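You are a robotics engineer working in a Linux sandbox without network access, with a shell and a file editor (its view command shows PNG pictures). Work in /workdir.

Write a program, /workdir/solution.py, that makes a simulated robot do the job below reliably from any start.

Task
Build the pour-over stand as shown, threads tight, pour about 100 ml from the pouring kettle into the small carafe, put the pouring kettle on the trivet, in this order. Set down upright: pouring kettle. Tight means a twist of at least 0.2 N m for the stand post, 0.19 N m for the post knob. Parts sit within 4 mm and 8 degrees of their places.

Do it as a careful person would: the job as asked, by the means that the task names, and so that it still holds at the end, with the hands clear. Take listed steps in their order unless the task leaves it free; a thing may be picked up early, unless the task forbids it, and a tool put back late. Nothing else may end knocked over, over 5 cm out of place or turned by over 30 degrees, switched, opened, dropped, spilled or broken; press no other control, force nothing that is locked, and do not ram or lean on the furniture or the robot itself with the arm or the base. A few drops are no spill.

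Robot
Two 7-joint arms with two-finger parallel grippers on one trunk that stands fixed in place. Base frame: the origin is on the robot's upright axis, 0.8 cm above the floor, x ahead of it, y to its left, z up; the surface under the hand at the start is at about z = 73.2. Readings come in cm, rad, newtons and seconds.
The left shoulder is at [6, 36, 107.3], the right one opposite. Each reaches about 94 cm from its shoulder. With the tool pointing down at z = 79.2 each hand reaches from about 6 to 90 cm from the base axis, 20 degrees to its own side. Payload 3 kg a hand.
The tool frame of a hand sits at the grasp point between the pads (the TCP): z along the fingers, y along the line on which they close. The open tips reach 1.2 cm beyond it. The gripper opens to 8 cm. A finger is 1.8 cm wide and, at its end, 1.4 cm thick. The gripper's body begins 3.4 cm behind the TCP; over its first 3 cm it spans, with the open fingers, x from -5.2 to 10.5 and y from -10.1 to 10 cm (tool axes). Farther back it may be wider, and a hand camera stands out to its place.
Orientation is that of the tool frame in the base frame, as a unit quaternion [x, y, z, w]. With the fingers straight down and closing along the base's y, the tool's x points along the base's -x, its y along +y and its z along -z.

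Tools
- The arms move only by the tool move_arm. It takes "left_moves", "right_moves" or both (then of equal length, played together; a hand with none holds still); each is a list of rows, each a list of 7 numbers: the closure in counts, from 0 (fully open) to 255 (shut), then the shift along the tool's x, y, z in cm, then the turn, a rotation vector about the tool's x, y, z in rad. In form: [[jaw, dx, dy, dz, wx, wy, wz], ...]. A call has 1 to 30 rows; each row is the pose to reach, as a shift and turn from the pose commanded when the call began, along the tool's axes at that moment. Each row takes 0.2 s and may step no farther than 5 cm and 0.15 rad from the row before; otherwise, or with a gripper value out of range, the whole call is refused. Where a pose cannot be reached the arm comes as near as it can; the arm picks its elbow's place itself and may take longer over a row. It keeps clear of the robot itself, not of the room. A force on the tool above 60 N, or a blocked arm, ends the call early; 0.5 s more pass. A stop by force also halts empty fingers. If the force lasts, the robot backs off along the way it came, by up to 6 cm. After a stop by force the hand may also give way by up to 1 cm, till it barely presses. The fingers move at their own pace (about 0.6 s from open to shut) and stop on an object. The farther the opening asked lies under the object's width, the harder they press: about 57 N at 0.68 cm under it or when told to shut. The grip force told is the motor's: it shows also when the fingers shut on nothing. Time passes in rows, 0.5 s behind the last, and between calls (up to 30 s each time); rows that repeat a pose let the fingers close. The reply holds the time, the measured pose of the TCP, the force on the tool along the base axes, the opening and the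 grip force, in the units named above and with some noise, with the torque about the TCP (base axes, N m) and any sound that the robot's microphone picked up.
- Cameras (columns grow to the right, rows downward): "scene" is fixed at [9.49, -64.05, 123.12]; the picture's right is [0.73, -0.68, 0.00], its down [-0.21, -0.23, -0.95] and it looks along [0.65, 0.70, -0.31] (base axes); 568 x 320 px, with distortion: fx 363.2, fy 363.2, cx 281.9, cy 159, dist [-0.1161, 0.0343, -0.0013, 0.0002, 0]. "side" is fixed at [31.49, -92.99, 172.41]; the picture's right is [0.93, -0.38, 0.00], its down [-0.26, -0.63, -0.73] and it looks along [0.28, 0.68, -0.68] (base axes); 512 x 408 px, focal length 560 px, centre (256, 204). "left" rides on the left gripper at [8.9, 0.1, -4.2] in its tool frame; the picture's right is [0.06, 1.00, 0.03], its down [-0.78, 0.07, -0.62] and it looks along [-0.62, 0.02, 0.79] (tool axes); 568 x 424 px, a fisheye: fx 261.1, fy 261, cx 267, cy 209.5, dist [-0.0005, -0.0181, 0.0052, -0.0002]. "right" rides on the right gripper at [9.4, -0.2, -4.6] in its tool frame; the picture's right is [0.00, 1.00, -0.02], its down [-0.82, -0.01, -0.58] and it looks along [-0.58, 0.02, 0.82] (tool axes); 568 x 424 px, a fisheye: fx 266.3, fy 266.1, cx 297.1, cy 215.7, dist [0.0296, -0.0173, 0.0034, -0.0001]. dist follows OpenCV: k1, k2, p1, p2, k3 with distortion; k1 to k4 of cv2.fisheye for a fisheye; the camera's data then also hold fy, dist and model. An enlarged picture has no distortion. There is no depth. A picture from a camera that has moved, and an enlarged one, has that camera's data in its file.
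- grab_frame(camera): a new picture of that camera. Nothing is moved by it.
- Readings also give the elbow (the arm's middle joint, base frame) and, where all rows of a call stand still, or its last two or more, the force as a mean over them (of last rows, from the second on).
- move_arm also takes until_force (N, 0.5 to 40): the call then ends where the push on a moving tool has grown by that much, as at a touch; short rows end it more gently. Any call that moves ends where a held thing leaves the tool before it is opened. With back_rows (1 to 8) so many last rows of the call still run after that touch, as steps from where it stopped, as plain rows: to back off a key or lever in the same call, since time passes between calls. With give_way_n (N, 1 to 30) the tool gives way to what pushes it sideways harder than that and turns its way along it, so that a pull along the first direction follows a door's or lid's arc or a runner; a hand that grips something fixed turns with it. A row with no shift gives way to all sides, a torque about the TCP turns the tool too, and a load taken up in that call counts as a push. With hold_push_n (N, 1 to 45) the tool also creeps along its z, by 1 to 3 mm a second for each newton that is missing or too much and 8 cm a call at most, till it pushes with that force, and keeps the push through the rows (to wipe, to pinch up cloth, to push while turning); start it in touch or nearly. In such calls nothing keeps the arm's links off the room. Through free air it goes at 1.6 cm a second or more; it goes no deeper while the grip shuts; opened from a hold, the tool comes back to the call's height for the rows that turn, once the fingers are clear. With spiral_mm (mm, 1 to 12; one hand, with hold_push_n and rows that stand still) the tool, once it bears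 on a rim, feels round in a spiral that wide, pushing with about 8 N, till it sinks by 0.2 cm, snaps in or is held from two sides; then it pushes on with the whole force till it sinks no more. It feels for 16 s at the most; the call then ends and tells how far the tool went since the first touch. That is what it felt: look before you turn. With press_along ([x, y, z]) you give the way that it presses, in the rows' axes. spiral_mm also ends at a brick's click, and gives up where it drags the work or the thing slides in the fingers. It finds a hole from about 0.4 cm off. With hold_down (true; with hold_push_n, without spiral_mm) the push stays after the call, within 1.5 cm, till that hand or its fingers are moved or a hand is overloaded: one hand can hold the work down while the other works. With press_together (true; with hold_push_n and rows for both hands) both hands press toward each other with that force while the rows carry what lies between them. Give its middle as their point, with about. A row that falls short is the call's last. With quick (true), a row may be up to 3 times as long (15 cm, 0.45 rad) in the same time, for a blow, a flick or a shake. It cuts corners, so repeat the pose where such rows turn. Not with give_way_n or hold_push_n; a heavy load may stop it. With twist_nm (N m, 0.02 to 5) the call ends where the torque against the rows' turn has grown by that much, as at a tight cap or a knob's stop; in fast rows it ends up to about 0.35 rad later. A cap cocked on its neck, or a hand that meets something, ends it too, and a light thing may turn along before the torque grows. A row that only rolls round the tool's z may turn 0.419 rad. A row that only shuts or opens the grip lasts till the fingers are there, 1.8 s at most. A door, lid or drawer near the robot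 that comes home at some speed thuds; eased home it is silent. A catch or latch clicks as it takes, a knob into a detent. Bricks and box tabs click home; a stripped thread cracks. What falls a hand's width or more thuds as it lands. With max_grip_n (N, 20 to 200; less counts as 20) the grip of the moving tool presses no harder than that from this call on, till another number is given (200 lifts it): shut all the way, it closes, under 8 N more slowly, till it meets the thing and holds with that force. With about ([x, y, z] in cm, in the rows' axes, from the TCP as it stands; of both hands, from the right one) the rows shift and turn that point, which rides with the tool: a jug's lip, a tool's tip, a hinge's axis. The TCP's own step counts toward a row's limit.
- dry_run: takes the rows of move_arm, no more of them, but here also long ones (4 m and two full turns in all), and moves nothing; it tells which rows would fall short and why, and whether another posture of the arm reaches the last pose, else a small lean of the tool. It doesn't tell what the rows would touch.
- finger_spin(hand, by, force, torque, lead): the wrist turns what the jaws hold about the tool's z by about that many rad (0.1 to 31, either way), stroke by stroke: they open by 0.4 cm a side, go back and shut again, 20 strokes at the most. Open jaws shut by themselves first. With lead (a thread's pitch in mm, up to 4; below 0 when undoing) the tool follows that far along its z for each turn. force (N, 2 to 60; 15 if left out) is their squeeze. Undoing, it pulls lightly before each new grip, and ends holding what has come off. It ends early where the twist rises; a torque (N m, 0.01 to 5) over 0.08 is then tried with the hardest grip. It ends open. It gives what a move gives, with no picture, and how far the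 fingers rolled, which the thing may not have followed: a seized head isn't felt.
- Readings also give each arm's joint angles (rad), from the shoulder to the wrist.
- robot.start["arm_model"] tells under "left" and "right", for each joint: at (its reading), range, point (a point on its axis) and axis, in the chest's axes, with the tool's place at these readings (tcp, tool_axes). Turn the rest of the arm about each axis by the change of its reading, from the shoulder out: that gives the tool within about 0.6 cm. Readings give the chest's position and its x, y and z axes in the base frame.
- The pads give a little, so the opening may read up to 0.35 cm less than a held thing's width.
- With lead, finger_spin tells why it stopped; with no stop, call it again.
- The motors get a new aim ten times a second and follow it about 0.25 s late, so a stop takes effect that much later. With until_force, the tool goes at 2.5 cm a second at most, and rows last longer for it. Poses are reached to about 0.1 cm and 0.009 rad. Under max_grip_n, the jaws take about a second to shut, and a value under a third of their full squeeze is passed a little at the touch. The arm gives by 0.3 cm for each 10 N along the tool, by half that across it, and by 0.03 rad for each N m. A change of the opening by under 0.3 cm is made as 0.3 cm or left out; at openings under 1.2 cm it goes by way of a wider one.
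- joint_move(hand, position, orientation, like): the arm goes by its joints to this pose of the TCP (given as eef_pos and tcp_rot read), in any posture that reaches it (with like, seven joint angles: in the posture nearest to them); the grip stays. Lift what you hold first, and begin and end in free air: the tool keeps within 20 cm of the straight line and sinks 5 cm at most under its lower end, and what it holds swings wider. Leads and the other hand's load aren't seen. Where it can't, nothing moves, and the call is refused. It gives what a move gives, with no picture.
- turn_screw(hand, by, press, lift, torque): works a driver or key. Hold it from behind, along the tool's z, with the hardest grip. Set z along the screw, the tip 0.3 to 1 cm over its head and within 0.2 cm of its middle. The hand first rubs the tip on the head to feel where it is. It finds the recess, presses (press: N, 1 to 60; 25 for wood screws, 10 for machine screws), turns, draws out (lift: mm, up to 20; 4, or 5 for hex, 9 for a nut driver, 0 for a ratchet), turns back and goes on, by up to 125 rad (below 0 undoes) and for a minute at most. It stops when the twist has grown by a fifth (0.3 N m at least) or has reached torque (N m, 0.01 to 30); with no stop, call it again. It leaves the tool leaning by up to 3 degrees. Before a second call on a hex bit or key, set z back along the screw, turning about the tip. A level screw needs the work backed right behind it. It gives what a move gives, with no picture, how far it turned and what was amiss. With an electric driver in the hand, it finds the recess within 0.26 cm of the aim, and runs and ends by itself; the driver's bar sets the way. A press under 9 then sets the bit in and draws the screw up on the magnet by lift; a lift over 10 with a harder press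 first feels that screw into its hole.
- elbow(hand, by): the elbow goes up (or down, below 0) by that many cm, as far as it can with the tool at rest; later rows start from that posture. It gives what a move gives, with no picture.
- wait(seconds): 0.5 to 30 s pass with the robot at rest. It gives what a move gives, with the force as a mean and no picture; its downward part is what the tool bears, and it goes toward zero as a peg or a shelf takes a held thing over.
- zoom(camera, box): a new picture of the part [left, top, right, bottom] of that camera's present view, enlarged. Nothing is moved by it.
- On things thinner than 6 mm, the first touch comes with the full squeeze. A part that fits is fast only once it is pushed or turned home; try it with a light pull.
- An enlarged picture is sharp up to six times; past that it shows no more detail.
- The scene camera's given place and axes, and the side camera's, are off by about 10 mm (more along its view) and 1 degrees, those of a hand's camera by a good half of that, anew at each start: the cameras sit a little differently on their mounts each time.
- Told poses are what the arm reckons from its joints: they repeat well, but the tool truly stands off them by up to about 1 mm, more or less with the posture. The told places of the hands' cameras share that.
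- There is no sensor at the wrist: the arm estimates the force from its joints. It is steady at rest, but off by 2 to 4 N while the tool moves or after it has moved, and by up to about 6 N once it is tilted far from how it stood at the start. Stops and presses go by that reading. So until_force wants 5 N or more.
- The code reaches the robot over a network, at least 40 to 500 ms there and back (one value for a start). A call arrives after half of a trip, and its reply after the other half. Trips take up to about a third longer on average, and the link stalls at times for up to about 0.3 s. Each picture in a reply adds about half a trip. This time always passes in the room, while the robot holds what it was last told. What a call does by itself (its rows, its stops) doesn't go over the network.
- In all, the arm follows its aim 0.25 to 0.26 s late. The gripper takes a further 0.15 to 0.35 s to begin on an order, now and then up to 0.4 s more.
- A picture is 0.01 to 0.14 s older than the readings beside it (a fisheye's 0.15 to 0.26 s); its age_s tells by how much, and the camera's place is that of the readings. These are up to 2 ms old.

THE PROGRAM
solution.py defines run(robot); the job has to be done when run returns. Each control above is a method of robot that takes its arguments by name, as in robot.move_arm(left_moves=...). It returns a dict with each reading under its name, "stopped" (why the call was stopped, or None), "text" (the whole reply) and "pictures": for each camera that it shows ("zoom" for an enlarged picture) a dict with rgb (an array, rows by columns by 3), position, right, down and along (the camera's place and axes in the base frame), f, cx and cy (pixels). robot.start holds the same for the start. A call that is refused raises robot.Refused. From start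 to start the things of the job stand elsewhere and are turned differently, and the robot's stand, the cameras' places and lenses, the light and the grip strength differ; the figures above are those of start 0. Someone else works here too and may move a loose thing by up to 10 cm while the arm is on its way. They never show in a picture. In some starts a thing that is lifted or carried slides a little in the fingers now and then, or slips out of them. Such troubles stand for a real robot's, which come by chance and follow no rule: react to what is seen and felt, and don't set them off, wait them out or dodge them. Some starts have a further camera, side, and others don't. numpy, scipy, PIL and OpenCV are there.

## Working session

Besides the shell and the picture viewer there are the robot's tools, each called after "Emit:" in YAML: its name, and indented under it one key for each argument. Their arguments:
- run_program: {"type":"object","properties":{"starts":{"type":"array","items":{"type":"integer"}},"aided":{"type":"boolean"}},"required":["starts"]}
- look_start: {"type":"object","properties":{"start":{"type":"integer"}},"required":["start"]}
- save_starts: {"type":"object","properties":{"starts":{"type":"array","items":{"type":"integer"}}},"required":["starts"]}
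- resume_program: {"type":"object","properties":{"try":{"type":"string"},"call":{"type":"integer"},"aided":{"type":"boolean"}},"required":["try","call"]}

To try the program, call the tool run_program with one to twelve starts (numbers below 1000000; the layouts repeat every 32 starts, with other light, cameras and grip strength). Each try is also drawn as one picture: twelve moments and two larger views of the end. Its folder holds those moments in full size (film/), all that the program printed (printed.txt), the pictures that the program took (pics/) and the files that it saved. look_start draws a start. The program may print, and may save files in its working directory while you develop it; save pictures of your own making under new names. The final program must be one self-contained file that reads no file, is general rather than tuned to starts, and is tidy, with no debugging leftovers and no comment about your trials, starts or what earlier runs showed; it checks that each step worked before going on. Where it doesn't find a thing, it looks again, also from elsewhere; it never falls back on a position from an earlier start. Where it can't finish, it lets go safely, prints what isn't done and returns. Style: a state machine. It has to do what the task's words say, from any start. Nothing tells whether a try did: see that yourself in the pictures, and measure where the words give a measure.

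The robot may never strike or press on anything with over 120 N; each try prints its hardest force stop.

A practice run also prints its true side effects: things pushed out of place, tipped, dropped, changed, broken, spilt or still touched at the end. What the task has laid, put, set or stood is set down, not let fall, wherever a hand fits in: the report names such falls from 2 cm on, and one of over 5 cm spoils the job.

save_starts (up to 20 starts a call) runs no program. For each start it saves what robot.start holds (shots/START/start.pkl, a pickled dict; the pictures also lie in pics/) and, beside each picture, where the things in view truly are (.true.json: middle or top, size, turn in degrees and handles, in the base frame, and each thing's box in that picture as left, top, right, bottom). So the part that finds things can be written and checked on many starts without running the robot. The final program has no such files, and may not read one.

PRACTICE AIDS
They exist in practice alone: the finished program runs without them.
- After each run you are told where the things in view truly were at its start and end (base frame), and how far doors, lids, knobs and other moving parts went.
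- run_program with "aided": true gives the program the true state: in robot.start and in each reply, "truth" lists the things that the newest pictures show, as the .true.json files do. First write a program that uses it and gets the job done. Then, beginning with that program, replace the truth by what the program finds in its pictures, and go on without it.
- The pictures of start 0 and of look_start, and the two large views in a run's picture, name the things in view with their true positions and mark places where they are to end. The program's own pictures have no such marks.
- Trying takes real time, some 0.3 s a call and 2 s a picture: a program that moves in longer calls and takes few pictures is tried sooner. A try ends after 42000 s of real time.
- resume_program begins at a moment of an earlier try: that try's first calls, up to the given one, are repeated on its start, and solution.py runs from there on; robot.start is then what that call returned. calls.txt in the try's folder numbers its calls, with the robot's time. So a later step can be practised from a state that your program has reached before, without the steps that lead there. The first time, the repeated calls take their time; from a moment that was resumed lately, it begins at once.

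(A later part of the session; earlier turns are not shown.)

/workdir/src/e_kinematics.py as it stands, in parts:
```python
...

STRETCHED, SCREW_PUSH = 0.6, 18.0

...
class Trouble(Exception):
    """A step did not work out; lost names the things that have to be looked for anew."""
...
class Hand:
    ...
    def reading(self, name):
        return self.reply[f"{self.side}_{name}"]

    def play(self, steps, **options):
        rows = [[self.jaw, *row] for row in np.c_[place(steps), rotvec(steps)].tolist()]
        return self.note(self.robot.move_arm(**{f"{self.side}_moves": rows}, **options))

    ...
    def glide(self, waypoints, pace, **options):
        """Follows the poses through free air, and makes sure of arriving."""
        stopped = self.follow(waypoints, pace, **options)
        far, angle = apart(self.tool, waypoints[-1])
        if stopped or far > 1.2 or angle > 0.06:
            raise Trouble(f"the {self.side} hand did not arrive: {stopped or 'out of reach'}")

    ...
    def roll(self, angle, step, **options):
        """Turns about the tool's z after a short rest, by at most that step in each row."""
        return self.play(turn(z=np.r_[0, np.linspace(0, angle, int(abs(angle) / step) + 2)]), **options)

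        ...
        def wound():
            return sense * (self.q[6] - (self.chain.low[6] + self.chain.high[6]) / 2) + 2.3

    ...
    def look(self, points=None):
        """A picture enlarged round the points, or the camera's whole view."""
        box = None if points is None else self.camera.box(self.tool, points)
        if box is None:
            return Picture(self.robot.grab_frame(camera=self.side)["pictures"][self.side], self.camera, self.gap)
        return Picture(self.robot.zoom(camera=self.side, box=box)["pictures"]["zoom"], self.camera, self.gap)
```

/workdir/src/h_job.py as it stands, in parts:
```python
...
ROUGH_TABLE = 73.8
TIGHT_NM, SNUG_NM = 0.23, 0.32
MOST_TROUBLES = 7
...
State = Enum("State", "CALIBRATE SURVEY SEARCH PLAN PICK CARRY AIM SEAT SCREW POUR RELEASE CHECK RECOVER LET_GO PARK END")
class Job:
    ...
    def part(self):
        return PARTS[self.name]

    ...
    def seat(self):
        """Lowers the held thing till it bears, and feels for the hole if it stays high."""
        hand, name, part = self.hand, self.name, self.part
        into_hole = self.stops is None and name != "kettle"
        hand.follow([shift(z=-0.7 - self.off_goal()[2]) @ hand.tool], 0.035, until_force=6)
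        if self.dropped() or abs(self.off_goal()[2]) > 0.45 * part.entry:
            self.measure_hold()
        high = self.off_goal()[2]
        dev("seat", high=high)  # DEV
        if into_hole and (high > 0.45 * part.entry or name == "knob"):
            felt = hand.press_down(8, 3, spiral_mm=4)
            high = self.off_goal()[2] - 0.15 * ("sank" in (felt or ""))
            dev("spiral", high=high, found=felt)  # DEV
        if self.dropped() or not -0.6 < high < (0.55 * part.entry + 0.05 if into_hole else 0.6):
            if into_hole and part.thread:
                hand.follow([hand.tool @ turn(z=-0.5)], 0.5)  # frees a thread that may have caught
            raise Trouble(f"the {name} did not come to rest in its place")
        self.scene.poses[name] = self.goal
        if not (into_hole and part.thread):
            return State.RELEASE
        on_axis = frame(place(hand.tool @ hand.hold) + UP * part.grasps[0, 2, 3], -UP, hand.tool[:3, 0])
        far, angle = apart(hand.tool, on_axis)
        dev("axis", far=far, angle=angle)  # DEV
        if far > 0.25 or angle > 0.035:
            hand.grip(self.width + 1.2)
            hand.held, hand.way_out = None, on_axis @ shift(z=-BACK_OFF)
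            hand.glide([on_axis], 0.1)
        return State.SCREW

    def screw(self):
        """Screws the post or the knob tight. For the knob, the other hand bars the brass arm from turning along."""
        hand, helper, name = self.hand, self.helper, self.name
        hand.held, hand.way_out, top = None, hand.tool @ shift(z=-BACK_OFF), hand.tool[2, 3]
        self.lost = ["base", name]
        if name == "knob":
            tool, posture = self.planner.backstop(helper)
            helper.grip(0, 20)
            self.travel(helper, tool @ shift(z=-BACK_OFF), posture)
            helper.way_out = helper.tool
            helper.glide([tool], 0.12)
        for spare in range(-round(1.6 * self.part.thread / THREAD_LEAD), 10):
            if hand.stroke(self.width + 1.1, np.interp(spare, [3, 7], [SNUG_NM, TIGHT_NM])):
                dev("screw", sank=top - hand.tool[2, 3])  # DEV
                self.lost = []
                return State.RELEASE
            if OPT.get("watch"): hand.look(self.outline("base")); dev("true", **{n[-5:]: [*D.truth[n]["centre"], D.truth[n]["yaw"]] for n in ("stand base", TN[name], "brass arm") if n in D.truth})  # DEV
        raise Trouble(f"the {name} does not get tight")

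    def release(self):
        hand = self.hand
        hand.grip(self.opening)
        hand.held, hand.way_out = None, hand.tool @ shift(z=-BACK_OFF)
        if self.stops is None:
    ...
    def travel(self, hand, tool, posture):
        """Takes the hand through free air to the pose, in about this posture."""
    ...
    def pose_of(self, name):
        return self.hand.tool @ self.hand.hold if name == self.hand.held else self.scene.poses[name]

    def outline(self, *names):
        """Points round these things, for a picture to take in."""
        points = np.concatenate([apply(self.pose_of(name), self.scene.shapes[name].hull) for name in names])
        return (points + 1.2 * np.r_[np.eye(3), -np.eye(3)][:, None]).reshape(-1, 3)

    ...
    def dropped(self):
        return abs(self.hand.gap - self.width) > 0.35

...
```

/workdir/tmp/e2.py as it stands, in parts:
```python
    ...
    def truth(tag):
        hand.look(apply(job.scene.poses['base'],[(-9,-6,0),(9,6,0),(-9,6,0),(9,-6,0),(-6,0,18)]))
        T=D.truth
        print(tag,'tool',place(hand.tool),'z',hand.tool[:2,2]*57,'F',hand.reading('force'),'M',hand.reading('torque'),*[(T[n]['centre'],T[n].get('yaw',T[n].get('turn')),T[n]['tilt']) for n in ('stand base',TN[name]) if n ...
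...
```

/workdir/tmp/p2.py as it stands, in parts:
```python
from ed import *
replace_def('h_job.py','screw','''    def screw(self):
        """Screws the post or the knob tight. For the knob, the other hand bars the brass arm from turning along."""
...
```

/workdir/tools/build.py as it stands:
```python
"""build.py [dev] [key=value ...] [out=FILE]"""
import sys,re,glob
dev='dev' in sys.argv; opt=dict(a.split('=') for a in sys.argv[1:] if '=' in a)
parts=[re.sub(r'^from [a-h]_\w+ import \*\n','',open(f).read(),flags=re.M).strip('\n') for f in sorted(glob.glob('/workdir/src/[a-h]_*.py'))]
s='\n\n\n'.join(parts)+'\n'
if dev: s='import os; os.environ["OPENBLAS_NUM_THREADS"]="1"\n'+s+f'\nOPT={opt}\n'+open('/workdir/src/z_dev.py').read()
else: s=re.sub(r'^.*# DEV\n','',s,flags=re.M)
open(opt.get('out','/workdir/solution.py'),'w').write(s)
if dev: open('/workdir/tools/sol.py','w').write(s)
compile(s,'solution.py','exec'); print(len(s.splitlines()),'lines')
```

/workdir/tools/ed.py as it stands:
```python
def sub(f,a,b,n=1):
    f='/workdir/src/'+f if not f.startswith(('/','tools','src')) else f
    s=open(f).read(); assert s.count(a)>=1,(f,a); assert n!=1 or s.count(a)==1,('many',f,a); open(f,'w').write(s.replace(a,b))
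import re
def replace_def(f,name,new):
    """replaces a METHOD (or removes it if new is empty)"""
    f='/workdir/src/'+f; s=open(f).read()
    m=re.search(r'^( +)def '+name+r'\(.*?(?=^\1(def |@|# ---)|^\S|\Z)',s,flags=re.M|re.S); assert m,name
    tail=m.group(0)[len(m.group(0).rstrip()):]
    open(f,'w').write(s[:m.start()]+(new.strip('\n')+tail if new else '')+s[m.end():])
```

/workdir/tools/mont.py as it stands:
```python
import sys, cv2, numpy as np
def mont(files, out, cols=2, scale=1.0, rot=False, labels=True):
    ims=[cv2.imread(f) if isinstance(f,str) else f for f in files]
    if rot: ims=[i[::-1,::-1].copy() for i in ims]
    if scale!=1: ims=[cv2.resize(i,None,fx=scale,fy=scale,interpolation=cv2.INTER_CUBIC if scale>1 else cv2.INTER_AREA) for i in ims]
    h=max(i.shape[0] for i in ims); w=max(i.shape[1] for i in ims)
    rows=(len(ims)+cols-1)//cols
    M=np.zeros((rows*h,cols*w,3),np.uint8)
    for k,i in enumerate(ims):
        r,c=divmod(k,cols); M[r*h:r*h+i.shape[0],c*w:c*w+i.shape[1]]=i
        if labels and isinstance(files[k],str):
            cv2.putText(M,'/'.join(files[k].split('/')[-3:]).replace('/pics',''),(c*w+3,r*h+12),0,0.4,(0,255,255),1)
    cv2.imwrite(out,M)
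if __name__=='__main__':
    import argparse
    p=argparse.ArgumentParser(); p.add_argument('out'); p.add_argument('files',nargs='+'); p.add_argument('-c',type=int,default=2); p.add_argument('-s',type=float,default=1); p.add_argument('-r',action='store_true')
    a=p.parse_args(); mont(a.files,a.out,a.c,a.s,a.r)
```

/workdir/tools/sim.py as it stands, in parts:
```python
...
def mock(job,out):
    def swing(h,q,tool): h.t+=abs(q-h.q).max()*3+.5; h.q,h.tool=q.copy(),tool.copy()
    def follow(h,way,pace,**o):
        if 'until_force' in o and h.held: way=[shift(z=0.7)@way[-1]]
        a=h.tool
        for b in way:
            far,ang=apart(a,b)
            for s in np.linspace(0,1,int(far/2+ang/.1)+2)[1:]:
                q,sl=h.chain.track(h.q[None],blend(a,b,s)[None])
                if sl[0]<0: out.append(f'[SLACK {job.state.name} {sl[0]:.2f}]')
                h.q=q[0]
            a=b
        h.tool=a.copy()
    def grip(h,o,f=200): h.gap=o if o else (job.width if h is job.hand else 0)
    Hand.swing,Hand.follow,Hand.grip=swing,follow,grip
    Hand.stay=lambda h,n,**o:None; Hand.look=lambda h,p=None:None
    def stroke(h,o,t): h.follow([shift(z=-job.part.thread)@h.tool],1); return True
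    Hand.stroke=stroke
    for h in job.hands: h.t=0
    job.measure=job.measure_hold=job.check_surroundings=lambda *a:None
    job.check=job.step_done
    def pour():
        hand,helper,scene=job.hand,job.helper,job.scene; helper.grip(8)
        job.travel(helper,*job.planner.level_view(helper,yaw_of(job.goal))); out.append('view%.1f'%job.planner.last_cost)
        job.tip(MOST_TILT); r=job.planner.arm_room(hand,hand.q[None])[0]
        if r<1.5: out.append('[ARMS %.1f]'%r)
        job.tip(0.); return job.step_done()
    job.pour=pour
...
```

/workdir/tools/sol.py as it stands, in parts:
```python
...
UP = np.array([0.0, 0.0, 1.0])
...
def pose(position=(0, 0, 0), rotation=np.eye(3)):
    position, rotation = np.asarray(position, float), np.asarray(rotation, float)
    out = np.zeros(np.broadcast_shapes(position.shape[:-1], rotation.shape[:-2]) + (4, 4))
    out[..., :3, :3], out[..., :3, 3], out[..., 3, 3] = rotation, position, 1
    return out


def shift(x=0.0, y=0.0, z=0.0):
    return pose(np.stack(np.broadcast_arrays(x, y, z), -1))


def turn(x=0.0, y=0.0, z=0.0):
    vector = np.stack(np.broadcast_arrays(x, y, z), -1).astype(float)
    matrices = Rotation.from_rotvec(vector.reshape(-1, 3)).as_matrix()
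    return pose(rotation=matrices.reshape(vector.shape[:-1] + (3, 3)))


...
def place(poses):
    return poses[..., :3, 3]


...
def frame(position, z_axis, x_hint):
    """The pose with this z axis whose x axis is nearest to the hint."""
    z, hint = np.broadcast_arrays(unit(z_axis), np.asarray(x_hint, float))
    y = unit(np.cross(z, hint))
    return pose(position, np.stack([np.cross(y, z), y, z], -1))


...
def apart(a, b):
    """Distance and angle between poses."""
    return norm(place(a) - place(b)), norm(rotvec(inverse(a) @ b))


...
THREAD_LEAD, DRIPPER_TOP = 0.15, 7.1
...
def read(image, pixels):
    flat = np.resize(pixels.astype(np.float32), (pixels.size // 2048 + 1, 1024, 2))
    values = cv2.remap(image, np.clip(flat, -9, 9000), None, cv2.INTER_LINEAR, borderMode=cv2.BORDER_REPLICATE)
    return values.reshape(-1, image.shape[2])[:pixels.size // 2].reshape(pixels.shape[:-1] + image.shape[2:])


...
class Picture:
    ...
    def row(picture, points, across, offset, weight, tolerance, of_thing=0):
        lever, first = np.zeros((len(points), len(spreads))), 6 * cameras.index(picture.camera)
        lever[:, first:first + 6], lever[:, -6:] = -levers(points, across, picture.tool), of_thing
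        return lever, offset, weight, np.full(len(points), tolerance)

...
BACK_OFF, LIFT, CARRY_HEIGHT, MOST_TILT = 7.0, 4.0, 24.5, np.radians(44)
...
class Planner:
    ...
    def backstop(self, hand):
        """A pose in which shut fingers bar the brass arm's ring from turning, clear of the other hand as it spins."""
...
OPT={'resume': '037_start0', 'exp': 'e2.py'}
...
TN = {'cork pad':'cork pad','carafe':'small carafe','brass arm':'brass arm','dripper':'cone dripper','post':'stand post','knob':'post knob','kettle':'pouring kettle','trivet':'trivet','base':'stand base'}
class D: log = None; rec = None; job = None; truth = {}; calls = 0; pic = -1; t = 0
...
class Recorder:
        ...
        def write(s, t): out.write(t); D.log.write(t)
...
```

```bash
cd /workdir && cut -c1-230 runs/041_start0/log.txt
```

```text
start tool [70.12  1.53 90.44] z [0.13 0.1 ] F [1.7, -0.7, 0.9] M [0.03, 0.28, -0.13] ([74.3, -2.4, 74.7], -42.0, 0) ([69.8, 1.7, 84.5], -28.0, 0)
centred tool [69.79  1.7  90.42] z [-0.25 -0.2 ] F [0.8, -1.4, 0.7] M [-0.01, 0.13, -0.03] ([74.3, -2.4, 74.7], -42.0, 0) ([69.8, 1.7, 84.5], -28.0, 0)
free roll tool [69.83  1.61 90.41] z [ 0.21 -0.35] F [-0.4, 0.1, -0.9] M [-0.28, 0.01, -0.09] ([74.3, -2.4, 74.7], -42.0, 0) ([69.8, 1.7, 84.5], -28.0, 0)
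free back tool [69.87  1.68 90.51] z [-0.14 -0.21] F [0.5, 0.6, 1.6] M [-0.31, 0.02, -0.24] ([74.3, -2.4, 74.7], -42.0, 0) ([69.8, 1.7, 84.5], -28.0, 0)
shut tool [69.85  1.67 90.49] z [-0.24 -0.09] F [-0.4, -0.7, 0.9] M [-0.25, 0.03, -0.21] ([74.3, -2.4, 74.7], -42.0, 0) ([69.8, 1.7, 84.5], -28.0, 0)
pressed tool [69.87  1.7  90.48] z [ 0.09 -0.24] F [-4.7, -5.2, 18.4] M [-0.38, 0.23, -0.26] ([74.3, -2.3, 74.7], -42.0, 0) ([69.8, 1.7, 84.5], -28.0, 0)
rolled tool [69.86  1.8  90.39] z [ 0.34 -0.13] F [-3.8, -3.2, 17.8] M [-0.13, 0.09, -0.06] ([74.4, -2.3, 74.7], -42.0, 0) ([69.9, 1.8, 84.4], 161.0, 0)
open tool [69.85  1.8  90.39] z [ 0.34 -0.13] F [0.2, -0.5, 0.8] M [-0.04, 0.0, -0.07] ([74.4, -2.3, 74.7], -42.0, 0) ([69.9, 1.8, 84.4], 161.0, 0)
stay tool [69.85  1.79 90.4 ] z [ 0.34 -0.13] F [0.2, -0.4, 0.8] M [-0.05, 0.01, -0.07] ([74.4, -2.3, 74.7], -42.0, 0) ([69.9, 1.8, 84.4], 161.0, 0)
lift tool [69.77  1.7  90.04] z [-0.02 -0.46] F [-1.2, 0.1, 1.5] M [-0.08, -0.13, -0.03] ([74.4, -2.3, 74.7], -42.0, 0) ([69.9, 1.8, 84.4], 161.0, 0)
back tool [69.77  1.69 90.03] z [-0.04 -0.34] F [0.5, -1.6, -0.1] M [-0.02, 0.06, -0.16] ([74.4, -2.3, 74.7], -42.0, 0) ([69.9, 1.8, 84.4], 161.0, 0)
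centred tool [69.77  1.7  90.36] z [-0.06  0.47] F [0.7, -0.8, -1.3] M [-0.01, 0.15, -0.05] ([74.4, -2.3, 74.7], -42.0, 0) ([69.9, 1.8, 84.4], 161.0, 0)
    ! move_arm  stopped in row 20 (right hand): the force on the tool passed its limit at 60 N (the readings are from after the stop); the command {'stops so far': '1, the hardest at 60 N'}
one call stopped in row 20 (right hand): the force on the tool passed its limit at 60 N (the readings are from after the stop); the commanded pose is now the measured one t299.9 tool [69.91  1.73 89.88] z [0.22 0.35] F [-0.5, -0.1
    ! move_arm  stopped in row 15 (right hand): the force on the tool passed its limit at 79 N (the readings are from after the stop); the command {'right hand out of reach, approached as far as the arm can': 'row 15 (row 15: join
one call stopped in row 15 (right hand): the force on the tool passed its limit at 79 N (the readings are from after the stop); the commanded pose is now the measured one t304.6 tool [69.95  1.78 89.84] z [-0.17  0.44] F [-1.2, 0.
    ! move_arm   {'stops so far': '2, the hardest at 79 N'}
tiny tool [70.05  1.66 89.86] z [-0.17  0.44] F [0.8, -1.0, 3.3] M [0.0, 0.06, -0.19] ([74.4, -2.3, 74.7], -42.0, 0) ([69.9, 1.8, 84.3], -118.0, 0)
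poured 0 cpu 1
```

```bash
cd /workdir
cat > tmp/p.py <<'E'
from ed import *
replace_def('e_kinematics.py','roll','''    def roll(self, angle, step, lift=0.0, **options):
        """Draws back by the lift and turns about the tool's z, by at most that step in each row."""
        return self.play(shift(z=-lift) @ turn(z=np.r_[0, np.linspace(0, angle, int(abs(angle) / step) + 2)]), **options)
''')
replace_def('e_kinematics.py','stroke','''    def wound(self):
        """How far the wrist has come in a stroke that lies in the middle of its range."""
        chain = self.chain
        return np.sign(chain.axes[6] @ chain.tool[:3, 2]) * (self.q[6] - (chain.low[6] + chain.high[6]) / 2) + STROKE / 2

    def screw(self, spot, width, torques):
        """Turns the thing at this spot clockwise, a stroke for each torque, till it withstands one four times running.
        Tells whether it did. A push from above keeps the base from turning along."""
        for torque in torques:
            self.grip(0)
            if abs(self.gap - width) > GAP_LEEWAY:
                return False
            before, top = self.wound(), self.tool[2, 3]
            firm = all("torque" in (self.roll(angle, step, hold_push_n=SCREW_PUSH, twist_nm=torque) or "") for angle, step
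                       in [(np.clip(STROKE - before, 0.1, STROKE), 0.16), (0.3, 0.03), (0.15, 0.02), (0.15, 0.02)])
            spot = spot - UP * np.clip(top - self.tool[2, 3], 0, (self.wound() - before) * THREAD_LEAD / (2 * np.pi))
            dev("stroke", turned=self.wound() - before, dz=top - self.tool[2, 3], firm=firm, off=place(self.tool) - spot, force=self.reading("force"), gap=self.gap)  # DEV
            self.grip(width + 1.2)
            self.roll(0 if firm else -self.wound(), 0.4, 0.08 * SCREW_PUSH)  # the push has left the arm's aim below the hand
            if OPT.get("watch"): self.look(D.job.outline("base")); dev("true", **{n[-5:]: [*D.truth[n]["centre"], D.truth[n]["yaw"]] for n in ("stand base", TN[D.job.name], "brass arm") if n in D.truth})  # DEV
            if firm:
                return True
            self.glide([frame(spot, -UP, self.tool[:3, 0])], 0.2)
        return False
''')
sub('e_kinematics.py',"STRETCHED, SCREW_PUSH = 0.6, 18.0","STRETCHED, GAP_LEEWAY, STROKE, SCREW_PUSH = 0.6, 0.35, 4.0, 16.0")
sub('h_job.py',"self.width) > 0.35","self.width) > GAP_LEEWAY")
s=open('src/h_job.py').read()
a=s.index("        if not (into_hole and part.thread):\n"); b=s.index("    def screw(self)")
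s=s[:a]+"        return State.SCREW if into_hole and part.thread else State.RELEASE\n\n"+s[b:]
open('src/h_job.py','w').write(s)
replace_def('h_job.py','screw','''    def screw(self):
        """Screws the post or the knob tight. For the knob, the other hand bars the brass arm from turning along."""
        hand, helper, name = self.hand, self.helper, self.name
        on_axis = frame(place(self.pose_of(name)) + UP * self.part.grasps[0, 2, 3], -UP, hand.tool[:3, 0])
        hand.held, hand.way_out, self.lost = None, on_axis @ shift(z=-BACK_OFF), ["base", name]
        far, angle = apart(hand.tool, on_axis)
        dev("axis", far=far, angle=angle)  # DEV
        if far > 0.2 or angle > 0.035:
            hand.grip(self.opening)
            for height in (1.0, 0.0):
                hand.glide([shift(z=height) @ on_axis], 0.1)
        if name == "knob":
            tool, posture = self.planner.backstop(helper)
            helper.grip(0, 20)
            self.travel(helper, tool @ shift(z=-BACK_OFF), posture)
            helper.way_out = helper.tool
            helper.glide([tool], 0.12)
        spare_strokes = np.arange(-round(2 * np.pi * self.part.thread / THREAD_LEAD / STROKE), 11)
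        if not hand.screw(place(on_axis), self.width, np.interp(spare_strokes, [4, 8], [SNUG_NM, TIGHT_NM])):
            raise Trouble(f"the {name} does not get tight")
        self.lost = []
        return State.RELEASE
''')
sub('h_job.py',"TIGHT_NM, SNUG_NM = 0.23, 0.32","TIGHT_NM, SNUG_NM = 0.25, 0.38")
E
PYTHONPATH=tools python tmp/p.py && python tools/build.py dev resume=037_start0 watch=1 until=water bad=1
sed -i 's/^    def stroke(h,o,t).*/    def screw(h,s,w,t): h.follow([shift(z=-job.part.thread)@h.tool],1); h.follow([h.tool@turn(z=(1.3*len(job.todo)%4-h.wound())\/2)],1); return True/; s/^    Hand.stroke=stroke/    Hand.screw=screw/' tools/sim.py
```

```text
1922 lines
```

Emit:
resume_program:
  try: "037_start0"
  call: 186
  aided: true

```text
start 0: the program ran to its end; ended at 682 s after 208 calls; force stops 0; side effects: none; picture: runs/042_start0/film.png
truly, at the start (base frame, cm): cork pad middle [62.5, 13.9, 73.9], turned -75.0 degrees; small carafe middle [70.0, 16.1, 79.3], turned -132.0 degrees; brass arm middle [59.6, -2.7, 74.2], turned 116.0 degrees; cone dripper middle [81.8, 12.9, 76.7], turned -177.0 degrees; stand post middle [62.6, 27.8, 74.6], turned -170.0 degrees; post knob middle [58.8, 20.1, 74.1], turned -63.0 degrees; pouring kettle middle [76.2, -31.9, 78.3], turned -170.0 degrees; trivet top [71.3, -19.2, 73.9], turned 174.0 degrees
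truly, at the end (base frame, cm): cork pad middle [77.2, -4.8, 75.3], turned -33.0 degrees; small carafe middle [77.2, -4.9, 81.8], turned -152.0 degrees; brass arm middle [74.6, -1.8, 90.7], turned -47.0 degrees; cone dripper middle [77.2, -4.6, 92.0], turned -165.0 degrees; stand post middle [70.9, 2.1, 83.9], turned -34.0 degrees; post knob middle [70.9, 2.1, 92.6], turned -36.0 degrees; pouring kettle middle [76.2, -31.9, 78.3], turned -170.0 degrees; trivet top [71.3, -19.2, 73.9], turned 174.0 degrees; stand base middle [74.9, -2.4, 74.7], turned -48.0 degrees; trivet middle [71.3, -19.2, 73.6], turned -96.0 degrees; pour-over stand leaflet middle [104.6, -12.8, 86.4], turned -93.0 degrees
truly, parts that move: sample box inner wall turns from 90 (shut) to 0 (open) degrees: -0 at the start, -0 to -0 on the way, -0 at the end; sample box wall top turns from 90 (shut) to 0 (open) degrees: -0 at the start, -0 to -0 on the way, -0 at the end; sample box right front ear turns from 90 (shut) to 0 (open) degrees: -0 at the start, -0 to -0 on the way, -0 at the end; sample box front wall turns from 90 (shut) to 0 (open) degrees: -0 at the start, -0 to -0 on the way, -0 at the end; sample box left front ear turns from 90 (shut) to 0 (open) degrees: -0 at the start, -0 to -0 on the way, -0 at the end
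Trouble in CHECK: the brass arm is not in its place
poured 0 cpu 12
```

```bash
cd /workdir && grep -v "hold p\|measure p\|aim p" runs/042_start0/log.txt | cut -c1-150
```

```text
SCREW ['post'] right  call 186 t 267.4 cpu 1 cost 0.0
    axis p-1 far=0.19 angle=0.0
    stroke p-1 turned=3.39 dz=0.12 firm=False off=[ 0.14  0.28 -0.11] force=[-2.1  6.3 15.6] gap=2.08
    true p0  base=[ 74.8  -2.4  74.7 -44. ]  post=[ 70.4   1.7  84.4 126. ] s arm=[ 59.6  -2.7  74.2 116. ]
    stroke p0 turned=3.5 dz=0.1 firm=False off=[ 0.32 -0.29  0.02] force=[ 1.7 -6.4 16.3] gap=2.08
    true p1  base=[ 74.5  -2.5  74.7 -42. ]  post=[ 70.    1.6  84.3 -88. ] s arm=[ 59.6  -2.7  74.2 116. ]
    stroke p1 turned=3.5 dz=0.09 firm=False off=[ 0.11 -0.    0.01] force=[-1.  -1.4 14.7] gap=2.08
    true p2  base=[ 74.5  -2.4  74.7 -43. ]  post=[70.1  1.7 84.3 58. ] s arm=[ 59.6  -2.7  74.2 116. ]
    stroke p2 turned=3.48 dz=0.11 firm=False off=[ 0.17  0.03 -0.05] force=[ 0.5 -3.6 17.2] gap=2.08
    true p3  base=[ 74.5  -2.4  74.7 -43. ]  post=[  70.1    1.7   84.2 -156. ] s arm=[ 59.6  -2.7  74.2 116. ]
    stroke p3 turned=3.47 dz=0.08 firm=False off=[ 0.23 -0.02 -0.06] force=[ 2.8 -0.2 17. ] gap=2.08
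    true p4  base=[ 74.6  -2.4  74.7 -43. ]  post=[70.1  1.7 84.1 -9. ] s arm=[ 59.6  -2.7  74.2 116. ]
    stroke p4 turned=3.48 dz=0.09 firm=False off=[ 0.28 -0.03  0.05] force=[ 6.4 -1.3 13.6] gap=2.08
    true p5  base=[ 74.6  -2.4  74.7 -43. ]  post=[ 70.1   1.7  84.  137. ] s arm=[ 59.6  -2.7  74.2 116. ]
    stroke p5 turned=2.75 dz=0.11 firm=True off=[0.58 0.43 0.03] force=[1.  0.5 1. ] gap=2.08
    true p6  base=[ 74.8  -2.2  74.7 -45. ]  post=[ 70.5   2.1  83.9 -31. ] s arm=[ 59.6  -2.7  74.2 116. ]
RELEASE ['post'] right  call 230 t 362.1 cpu 1 cost 0.0
CHECK ['post'] right  call 232 t 366.7 cpu 1 cost 0.0
    check p7 post off=[ 0.06 -0.08 -0.  ] rot=[ 0.08 -0.04 -0.  ] like=1.33 err=[ 0.   -0.05  0.07]
PLAN ['brass arm'] right  call 233 t 366.7 cpu 1 cost 0.0
PICK ['brass arm'] right  call 233 t 366.7 cpu 2 cost 2.5
CARRY ['brass arm'] right  call 242 t 385.8 cpu 3 cost 2.5
AIM ['brass arm'] right  call 247 t 395.6 cpu 4 cost 0.9
SEAT ['brass arm'] right  call 252 t 398.5 cpu 5 cost 0.9
    seat p14 high=-0.22
RELEASE ['brass arm'] right  call 254 t 409.2 cpu 5 cost 0.9
CHECK ['brass arm'] right  call 256 t 413.5 cpu 5 cost 0.9
    check p15 brass arm off=[-0.31  0.35  0.01] rot=[0.05 0.13 0.64] like=0.83 err=[-0.42  0.55  0.42]
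Trouble in CHECK: the brass arm is not in its place
RECOVER ['brass arm'] right  call 257 t 413.5 cpu 5 cost 0.9
SEARCH ['brass arm'] right  call 258 t 414.5 cpu 5 cost 0.9
    search p17 brass arm merit=[1.49 0.43 0.36]
PLAN ['brass arm'] right  call 266 t 423.2 cpu 6 cost 0.9
CHECK ['brass arm'] right  call 266 t 423.2 cpu 6 cost 0.9
    check p18 brass arm off=[ 0.07 -0.1  -0.16] rot=[ 0.06  2.43 -0.59] like=1.47 err=[0.02 0.06 0.02]
PLAN ['knob'] right  call 269 t 426.6 cpu 7 cost 0.8
PICK ['knob'] left  call 269 t 426.6 cpu 7 cost 2.1
CARRY ['knob'] left  call 280 t 445.7 cpu 8 cost 2.1
AIM ['knob'] left  call 284 t 450.7 cpu 8 cost 1.0
SEAT ['knob'] left  call 289 t 454.1 cpu 9 cost 1.0
    seat p25 high=-0.12
    spiral p25 high=-0.14
SCREW ['knob'] left  call 291 t 475.2 cpu 9 cost 1.0
    axis p25 far=0.14 angle=0.0
    stroke p25 turned=1.58 dz=0.05 firm=False off=[-0.02 -0.07  0.09] force=[-3.5  4.7 13.7] gap=2.53
    true p26  base=[ 74.8  -2.2  74.7 -45. ]  knob=[  70.6    2.    93.5 -119. ] s arm=[ 74.4  -1.8  90.4 -45. ]
    stroke p26 turned=3.48 dz=0.13 firm=False off=[ 0.1  -0.1  -0.04] force=[-3.   2.  16.8] gap=2.53
    true p27  base=[ 74.9  -2.3  74.7 -45. ]  knob=[70.6  2.  93.4 25. ] s arm=[ 74.5  -1.8  90.4 -45. ]
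    stroke p27 turned=3.49 dz=0.08 firm=False off=[ 0.18 -0.09 -0.12] force=[-3.3  1.8 18.2] gap=2.66
    true p28  base=[ 74.9  -2.3  74.7 -46. ]  knob=[ 70.7   2.   93.3 169. ] s arm=[ 74.5  -1.8  90.4 -45. ]
    stroke p28 turned=3.51 dz=0.09 firm=False off=[ 0.19 -0.06  0.02] force=[ 1.1 -0.8 17.5] gap=2.69
    true p29  base=[ 74.9  -2.3  74.7 -46. ]  knob=[ 70.7   2.   93.2 -46. ] s arm=[ 74.5  -1.8  90.4 -45. ]
    stroke p29 turned=3.51 dz=0.13 firm=False off=[ 0.14 -0.05 -0.  ] force=[ 0.5 -0.6 15.5] gap=2.62
    true p30  base=[ 74.9  -2.2  74.7 -46. ]  knob=[70.7  2.1 93.1 99. ] s arm=[ 74.5  -1.7  90.4 -45. ]
    stroke p30 turned=3.5 dz=0.09 firm=False off=[ 0.2  -0.04 -0.05] force=[ 0.9  0.4 17.1] gap=2.53
    true p31  base=[ 74.9  -2.3  74.7 -46. ]  knob=[  70.7    2.1   93.  -116. ] s arm=[ 74.6  -1.7  90.4 -45. ]
    stroke p31 turned=3.5 dz=0.08 firm=False off=[ 0.2  -0.   -0.04] force=[-2.3  1.4 14.5] gap=2.62
    true p32  base=[ 74.9  -2.2  74.7 -46. ]  knob=[70.7  2.1 92.9 28. ] s arm=[ 74.6  -1.7  90.4 -45. ]
    stroke p32 turned=3.51 dz=0.08 firm=False off=[ 0.31 -0.07 -0.04] force=[ 0.6  1.5 17.2] gap=2.69
    true p33  base=[ 75.   -2.3  74.7 -46. ]  knob=[ 70.8   2.1  92.8 173. ] s arm=[ 74.6  -1.7  90.4 -45. ]
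    stroke p33 turned=3.5 dz=0.09 firm=False off=[ 0.16 -0.13 -0.04] force=[ 5.4 -1.9 14.9] gap=2.66
    true p34  base=[ 74.8  -2.3  74.7 -45. ]  knob=[ 70.5   2.   92.8 -41. ] s arm=[ 74.4  -1.7  90.4 -43. ]
    stroke p34 turned=3.5 dz=0.09 firm=False off=[-0.09  0.02 -0.02] force=[-7.2  0.3 14.9] gap=2.53
    true p35  base=[ 74.9  -2.2  74.7 -45. ]  knob=[ 70.6   2.1  92.7 104. ] s arm=[ 74.5  -1.7  90.6 -44. ]
    stroke p35 turned=2.18 dz=0.07 firm=True off=[ 0.35 -0.01 -0.01] force=[-1.5 -0.4  1.5] gap=2.53
    true p36  base=[ 75.   -2.4  74.7 -48. ]  knob=[ 70.9   2.1  92.6 -36. ] s arm=[ 74.6  -1.8  90.7 -47. ]
RELEASE ['knob'] left  call 364 t 629.8 cpu 10 cost 2.4
CHECK ['knob'] left  call 367 t 637.7 cpu 10 cost 2.4
    check p37 knob off=[ 0.13  0.03 -0.  ] rot=[-0.01 -0.01 -0.  ] like=1.45 err=[0.08 0.14 0.17]
    armyaw p37 rot=[0.03 0.05 1.5 ]
PLAN ['dripper'] left  call 368 t 637.7 cpu 10 cost 2.4
PICK ['dripper'] left  call 368 t 637.7 cpu 10 cost 1.7
CARRY ['dripper'] left  call 380 t 659.1 cpu 11 cost 1.7
AIM ['dripper'] left  call 384 t 665.1 cpu 11 cost 0.9
SEAT ['dripper'] left  call 389 t 668.0 cpu 12 cost 0.9
    seat p44 high=-0.07
RELEASE ['dripper'] left  call 391 t 677.4 cpu 12 cost 0.9
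CHECK ['dripper'] left  call 393 t 681.7 cpu 12 cost 0.9
    check p45 dripper off=[0.24 0.08 0.01] rot=[-0.03 -0.17 -0.  ] like=1.47 err=[ 0.   -0.02  0.03]
poured 0 cpu 12
```

```bash
cd /workdir
grep -B2 -A1 "check p15" runs/042_start0/log.txt; python tools/rl.py 042 15,18 2 1
```

```text
CHECK ['brass arm'] right  call 256 t 413.5 cpu 5 cost 0.9
    measure p15 base by=[-0.25  0.15  0.  ] like=1.46 err=[-0.11  0.01  0.02]
    check p15 brass arm off=[-0.31  0.35  0.01] rot=[0.05 0.13 0.64] like=0.83 err=[-0.42  0.55  0.42]
Trouble in CHECK: the brass arm is not in its place
```

View /workdir/tmp/a.png

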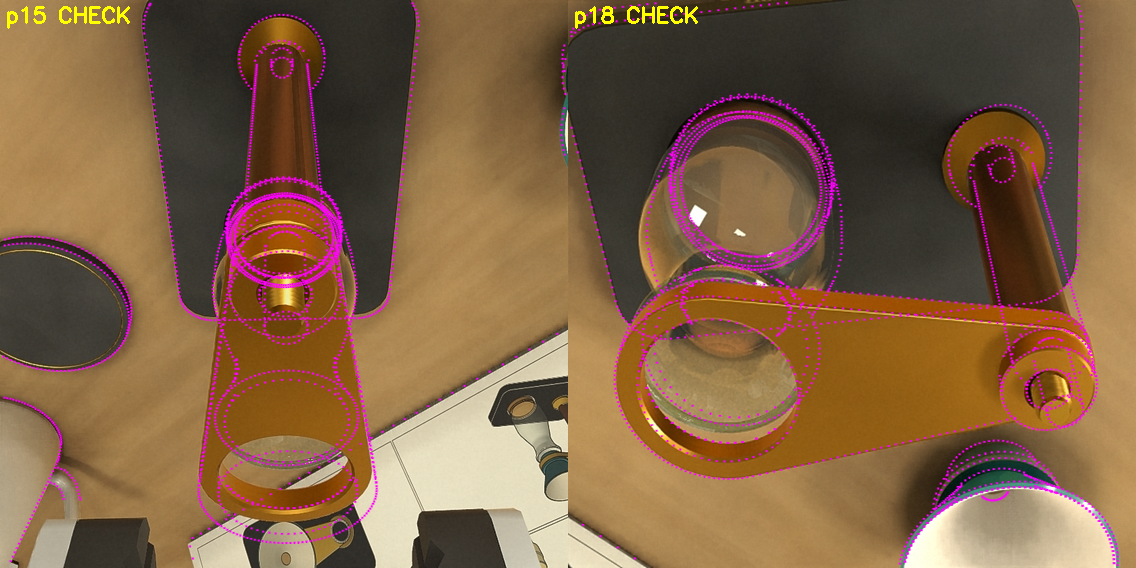

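```bash
cd /workdir && cat src/d_vision.py
```

```text
from c_things import *


# ---------------------------------------------------------------- pictures

OPPONENT = np.array([[1 / 3, 1 / 3, 1 / 3], [1, -1, 0], [0.5, 0.5, -1]], np.float32)


def camera_pose(shot):
    return frame(shot["position"], shot["along"], shot["right"])


def through_lens(shot, points):
    """Pixels of points given in the camera's frame."""
    flat = points[..., :2] / np.maximum(points[..., 2:], 1e-3)
    if shot.get("model") == "fisheye":
        radius = norm(points[..., :2]) + 1e-9
        angle = np.arctan2(radius, points[..., 2])
        flat = points[..., :2] * (angle * np.polyval([*shot["dist"][::-1], 1], angle ** 2) / radius)[..., None]
    return flat * [shot["f"], shot.get("fy", shot["f"])] + [shot["cx"], shot["cy"]]


def read(image, pixels):
    flat = np.resize(pixels.astype(np.float32), (pixels.size // 2048 + 1, 1024, 2))
    values = cv2.remap(image, np.clip(flat, -9, 9000), None, cv2.INTER_LINEAR, borderMode=cv2.BORDER_REPLICATE)
    return values.reshape(-1, image.shape[2])[:pixels.size // 2].reshape(pixels.shape[:-1] + image.shape[2:])


def ramp(value, zero, one):
    return np.clip((value - zero) / (one - zero), 0, 1)


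class Camera:
    """A hand's camera: where it is said to sit on the tool, where it does sit, and how it sees the table."""

    def __init__(self, shot, tool):
        self.shot, self.table_colour = shot, None
        self.told = self.mount = inverse(tool) @ camera_pose(shot)

    def box(self, tool, points):
        """The square part of the view that holds the points, or None if they are out of view."""
        pixels = through_lens(self.shot, apply(inverse(tool @ self.mount), points))
        size = self.shot["rgb"].shape[1::-1]
        low, high = np.clip(pixels.min(0), 0, size), np.clip(pixels.max(0), 0, size)
        return [int(v) for v in (*low, *high)] if min(high - low) > 8 else None


class Picture:
    def __init__(self, shot, camera, gap):
        self.shot, self.camera, self.gap, self.made = shot, camera, gap, {}
        self.tool = camera_pose(shot) @ inverse(camera.told)

    @property
    def eye(self):
        return place(self.tool @ self.camera.mount)

    def project(self, points):
        return through_lens(self.shot, apply(inverse(self.tool @ self.camera.mount), points))

    def pixel(self, points):
        """The size of a pixel at these points."""
        local = apply(inverse(self.tool @ self.camera.mount), points)
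        far = norm(local) if self.shot.get("model") else np.maximum(local[..., 2], 0.6 * norm(local))
        return np.median(far) / self.shot["f"]

    def holds(self, points):
        pixels = self.project(points)
        return np.all((pixels > 2) & (pixels < np.array(self.shot["rgb"].shape[1::-1]) - 3), -1)

    def shows(self, points):
        """Which points lie in the picture and not behind the hand's own body or fingers."""
        eye = place(self.camera.mount)
        ray = apply(inverse(self.tool), points) - eye
        seen = self.holds(points) & (unit(ray) @ self.camera.mount[:3, 2] > 0.52)
        for x in (1.05, 0, -1.05):
            share = (x - eye[0]) / np.minimum(ray[..., 0], -1e-6)
            out, z = abs(eye[1] + ray[..., 1] * share) - self.gap / 2, eye[2] + ray[..., 2] * share
            finger = (out > ramp(z, -0.8, -1.0) - 0.12) & (out < 1.4 + 1.1 * ramp(z, -0.4, -2.1))
            seen &= (share > 1) | (z > 1.3) | ((z > -3.0) & ~finger)
        return seen

    def colours(self, blur):
        """Lightness, redness and yellowness on a log scale, blurred by about that many pixels."""
        key = "colours", round(2 * np.log2(max(blur, 0.7)))
        if key not in self.made:
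            logs = np.log(self.shot["rgb"].astype(np.float32) + 20) @ OPPONENT.T
            self.made[key] = cv2.GaussianBlur(logs, (0, 0), 2 ** (key[1] / 2))
        return self.made[key]

    def edge_field(self, width):
        """The way that edges run, as a vector of the doubled angle, spread over about that many pixels."""
        key = "edges", round(2 * np.log2(max(width, 1)))
        if key not in self.made:
            width = 2 ** (key[1] / 2)
            dy, dx = np.gradient(self.colours(width / 4), axis=(0, 1))
            tensor = np.stack([(dx * dx - dy * dy).sum(-1), (2 * dx * dy).sum(-1), (dx * dx + dy * dy).sum(-1)], -1)
            tensor = cv2.GaussianBlur(tensor / np.sqrt(tensor[..., 2:] + 1e-6), (0, 0), width / 1.6)
            self.made[key] = tensor[..., :2] / (tensor[..., 2:] + 0.04 / width)
        return self.made[key]

    def edginess(self, points, tangents, slack):
        """From -1 to 1, how much the picture has edges along the tangents within the slack (cm) of the points."""
        pixels = self.project(points)
        run = unit(self.project(points + 0.1 * tangents) - pixels)
        field = read(self.edge_field(slack / self.pixel(points)), pixels)
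        return field[..., 0] * (run[..., 1] ** 2 - run[..., 0] ** 2) - 2 * field[..., 1] * run[..., 0] * run[..., 1]

    def match(self, points, tangents, reach):
        """For contour points: the way across, how far that way the best edge lies, and how clear it is."""
        across = unit(np.cross(points - self.eye, tangents))
        along = unit(np.cross(across, points - self.eye))
        pixel = self.pixel(points)
        reach = max(reach, 2.5 * pixel)
        step = reach / 7
        offsets = np.arange(-9, 10) * step
        blur = max(0.7, 0.5 * step / pixel)
        strips = points + along * np.array([-2, 0, 2])[:, None, None, None] * blur * pixel + across * offsets[:, None, None]
        colours = read(self.colours(blur), self.project(strips))
        jump = norm(np.gradient(colours.mean(0), axis=0)) * 2.5 * blur * pixel / step
        drift = norm(colours[2] - colours[0]) * 0.6
        clarity = jump ** 2 / (jump ** 2 + 6 * drift ** 2 + 0.035 ** 2)
        peak = (jump[1:-1] > jump[:-2]) & (jump[1:-1] >= jump[2:])
        merit = (clarity * np.sqrt(jump) * np.exp(-(offsets[:, None] / reach) ** 2))[1:-1] * peak
        best, each = merit.argmax(0) + 1, np.arange(len(points))
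        before, top, after = (jump[best + k, each] for k in (-1, 0, 1))
        offset = offsets[best] + step * np.clip(0.5 * (after - before) / (2 * top - before - after + 1e-9), -0.5, 0.5)
        return across, offset, clarity[best, each] * peak.any(0)

    def tones(self, points):
        """From 0 to 1, how much the colour at each point is of each tone."""
        light, red, yellow = np.moveaxis(read(self.colours(0.12 / self.pixel(points)), self.project(points)), -1, 0)
        table = self.camera.table_colour
        light, pale = light - table[0], ramp(yellow / table[2], 0.8, 0.55)
        return np.stack([0 * light, ramp(light, 0.0, -0.25) * pale, ramp(light, -0.25, 0.1) * pale,
                         ramp(light, -0.05, -0.3) * ramp(red - table[1], -0.05, 0.05) * ramp(yellow / table[2], 0.25, 0.45),
                         ramp(light, -0.7, -0.4) * (1 - pale), ramp(red, 0.02, -0.1),
                         ramp(yellow / table[2], 0.97, 0.85) * ramp(light, -0.6, -0.35) * ramp(light, 0.35, 0.2)], -1)


# ---------------------------------------------------------------- fitting shapes to pictures

def in_sight(picture, points, covers):
    seen = picture.shows(points)
    for shape, at in covers:
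        back = inverse(at)
        seen[seen] = ~shape.hides(apply(back, points[seen] + 0.7 * unit(picture.eye - points[seen])), apply(back, picture.eye))
    return seen


def sight_edges(picture, shape, at, reach, covers):
    """The shape's contour points in sight, with the way across, the offset and clarity of their edges, and weights."""
    points, tangents, weight = shape.contour(apply(inverse(at), picture.eye))
    points, tangents = apply(at, points), tangents @ at[:3, :3].T
    weight = weight * norm(np.cross(unit(points - picture.eye), tangents))
    seen = in_sight(picture, points, covers)
    if seen.sum() < 8:
        return None
    return points[seen], *picture.match(points[seen], tangents[seen], reach), weight[seen]


def levers(points, across, axes):
    """How a small shift and turn in the given frame moves the points across their edges."""
    points, across = apply(inverse(axes), points), across @ axes[:3, :3]
    return np.concatenate([across, np.cross(points, across)], -1)


def nudge(change):
    return pose(change[:3]) @ turn(*change[3:])


def robust_solve(rows, spread_of, so_far):
    """The change that best explains the (levers, offsets, weights, tolerance) rows, within the given spreads."""
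    lever, offset, weight, tolerance = (np.concatenate(v) for v in zip(*rows))
    stiffness, change = 1 / np.maximum(spread_of, 1e-5) ** 2, np.zeros(len(so_far))
    for widen in (2, 1.5, 1, 1, 1):
        trust = weight / (1 + ((offset - lever @ change) / (widen * tolerance)) ** 2) ** 2
        change = np.linalg.solve(lever.T @ (lever * trust[:, None]) + np.diag(stiffness),
                                 lever.T @ (trust * offset) - stiffness * so_far)
    return change


def fit(shape, at, pictures, freedom, covers=(), axes=None, reaches=(0.8, 0.4, 0.2, 0.12)):
    """The pose near the given one whose contours best meet the pictures' edges; freedom is its spread in the axes."""
    axes, moved = pose(apply(at, shape.middle)) if axes is None else axes, np.zeros(6)
    relative = inverse(axes) @ at
    for reach in reaches:
        rows = []
        for picture in pictures:
            if edges := sight_edges(picture, shape, axes @ relative, reach, covers):
                points, across, offset, clarity, weight = edges
                pixel = picture.pixel(points)
                rows.append((levers(points, across, axes), offset, weight * clarity / (0.1 + pixel) ** 2,
                             np.full(len(points), max(0.5 * reach, pixel))))
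        if rows:
            change = robust_solve(rows, np.array(freedom), moved)
            axes, moved = axes @ nudge(change), moved + change
    return axes @ relative


def support(shape, at, pictures, covers=()):
    """The shares of the shape's contours and of its tones that the pictures bear out, or None if it is out of sight."""
    met, whole, toned = 0, 0, []
    for picture in pictures:
        if edges := sight_edges(picture, shape, at, 0.2, covers):
            points, _, offset, clarity, weight = edges
            met += weight @ (ramp(clarity, 0.15, 0.65) * ramp(abs(offset) - picture.pixel(points), 0.14, 0.04))
            whole += weight.sum()
            points, tones = shape.patches(apply(inverse(at), picture.eye))
            points = apply(at, points)
            seen = in_sight(picture, points, covers)
            if seen.any():
                toned.extend(picture.tones(points[seen])[np.arange(seen.sum()), tones[seen]])
    return (met / whole, np.mean(toned or 1)) if whole else None


def calibrate(finger_pictures, shape=None, at=None, pictures=()):
    """Sets the cameras' mounts by the look of their own fingers and of one thing, and gives that thing's pose."""
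    cameras = list(dict.fromkeys(picture.camera for picture in finger_pictures))
    spreads = np.concatenate([[1, 1, 1, 0.02, 0.02, 0.02] * len(cameras), [3, 3, 3, 0, 0, 0.2]])

    def row(picture, points, across, offset, weight, tolerance, of_thing=0):
        lever, first = np.zeros((len(points), len(spreads))), 6 * cameras.index(picture.camera)
        lever[:, first:first + 6], lever[:, -6:] = -levers(points, across, picture.tool), of_thing
        return lever, offset, weight, np.full(len(points), tolerance)

    for reach in (0.2, 0.15, 0.1, 0.07, 0.07):
        rows = []
        for picture in finger_pictures:
            points, tangents, _ = finger_wire(picture.gap).edges
            points, tangents = apply(picture.tool, points), tangents @ picture.tool[:3, :3].T
            across, offset, clarity = picture.match(points, tangents, reach)
            rows.append(row(picture, points, across, offset, clarity * picture.holds(points) / 0.03 ** 2, 0.5 * reach))
        for picture in pictures:
            if edges := sight_edges(picture, shape, at, 4 * reach, ()):
                points, across, offset, clarity, weight = edges
                rows.append(row(picture, points, across, offset, weight * clarity / 0.3 ** 2, 2 * reach,
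                                levers(points, across, at)))
        change = robust_solve(rows, spreads, 0 * spreads).reshape(-1, 6)
        for camera, its_change in zip(cameras, change):
            camera.mount = nudge(its_change) @ camera.mount
        at = at if shape is None else at @ nudge(change[-1])
    return at


def rough_mount(finger_pictures):
    """Shifts a camera's mount till its fingers lie about where its pictures show them."""
    shifts = np.mgrid[-1.5:1.6:0.25, -1.2:1.3:0.12, -1.5:1.6:0.12].reshape(3, -1).T
    score = 0
    for picture in finger_pictures:
        points, tangents, _ = (v[::3] for v in finger_wire(picture.gap).edges)
        held = picture.holds(apply(picture.tool, points))
        score += picture.edginess(apply(picture.tool, points[held] - shifts[:, None]),
                                  tangents[held] @ picture.tool[:3, :3].T, 0.14).sum(1)
    camera = finger_pictures[0].camera
    camera.mount = pose(shifts[np.argmax(score)]) @ camera.mount


class Sweep:
    """Looks for shapes all over a part of the table, by maps of edges and tones at each height."""

    def __init__(self, pictures, low, high, floor, step=0.4, slack=0.5):
        self.pictures, self.step, self.slack, self.levels = pictures, step, slack, {}
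        self.grid = np.moveaxis(np.mgrid[low[0]:high[0]:step, low[1]:high[1]:step, floor:floor + 1:2][..., 0], 0, -1)

    def level(self, height):
        if height not in self.levels:
            points, total, count = self.grid + UP * height, np.zeros(self.grid.shape[:2] + (9,)), 0.3
            for picture in self.pictures:
                seen = picture.shows(points)
                if seen.any():
                    ways = [picture.edginess(points[seen], heading(k * np.pi / 4), self.slack) for k in range(4)]
                    total[seen] += np.c_[(ways[0] - ways[2]) / 2, (ways[1] - ways[3]) / 2, picture.tones(points[seen])]
                    count += seen[..., None]
            self.levels[height] = np.moveaxis(total / count, -1, 0).astype(np.float32)
        return self.levels[height]

    def _gather(self, points, channels, weights):
        total = np.zeros(self.grid.shape[:2], np.float32)
        for point, channel, weight in zip(points, channels, weights):
            i, j = np.round(point[:2] / self.step).astype(int)
            source = self.level(round(point[2]))[channel, max(i, 0):i if i < 0 else None, max(j, 0):j if j < 0 else None]
            total[max(-i, 0):-i if i > 0 else None, max(-j, 0):-j if j > 0 else None] += np.float32(weight) * source
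        return total

    def find(self, shape, rest, yaws, count):
        """The likeliest poses of a shape that lies as in the rest pose, turned by one of the yaws."""
        above = apply(inverse(rest), UP * 300)
        points, tangents, weight = shape.contour(above)
        some = np.searchsorted(np.cumsum(weight), (np.arange(70) + 0.5) / 70 * weight.sum())
        spots, tones = shape.patches(above)
        few = slice(None, None, len(spots) // 30 + 1)
        scores = []
        for at in turn(z=yaws) @ rest:
            run = tangents[some] @ at[:3, :3].T
            score = self._gather(np.tile(apply(at, points[some]), (2, 1)), np.repeat([0, 1], 70),
                                 np.r_[run[:, 0] ** 2 - run[:, 1] ** 2, 2 * run[:, 0] * run[:, 1]] / 70)
            if len(spots):
                score *= 0.3 + self._gather(apply(at, spots[few]), tones[few] + 2, np.ones(30)) / len(spots[few])
            scores.append(score)
        scores = np.array(scores)
        best = np.argpartition(-scores, 2000, None)[:2000]
        found = []
        for k, i, j in zip(*np.unravel_index(best[np.argsort(-scores.flat[best])], scores.shape)):
            if len(found) < count and all(norm(self.grid[i, j] - p) > 2 or abs(wrap(yaws[k] - y)) > 0.6 for p, y in found):
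                found.append((self.grid[i, j], yaws[k]))
        return [pose(p) @ turn(z=y) @ rest for p, y in found]


def water_levels(now, empty):
    """Volumes (ml), and how well a calm surface shows at each in one (picture, carafe's pose) but not in the other."""
    heights = np.arange(0.35, 8, 0.04)
    radii = np.interp(heights, *np.transpose(CARAFE_INSIDE[-2::-1])[::-1])

    def drop(picture, carafe, side):
        toward = side * (picture.eye - place(carafe))
        arc = heading(np.arctan2(toward[1], toward[0]) + np.linspace(-1.1, 1.1, 31))
        points = place(carafe) + UP * heights[:, None, None] + arc * radii[:, None, None]
        colours = picture.colours(0.04 / picture.pixel(points))
        return (read(colours, picture.project(points - 0.1 * UP)) - read(colours, picture.project(points + 0.1 * UP))) @ [1, 0, 1]

    near = drop(*now, 1) - np.maximum(drop(*empty, 1), 0)
    far = abs(drop(*now, -1) - drop(*empty, -1))
    merit = ramp(near, 0.02, 0.16).mean(1) * (0.4 + 0.6 * ramp(far, 0.02, 0.12).mean(1))
    return np.cumsum(np.pi * radii ** 2 * 0.04), merit
```

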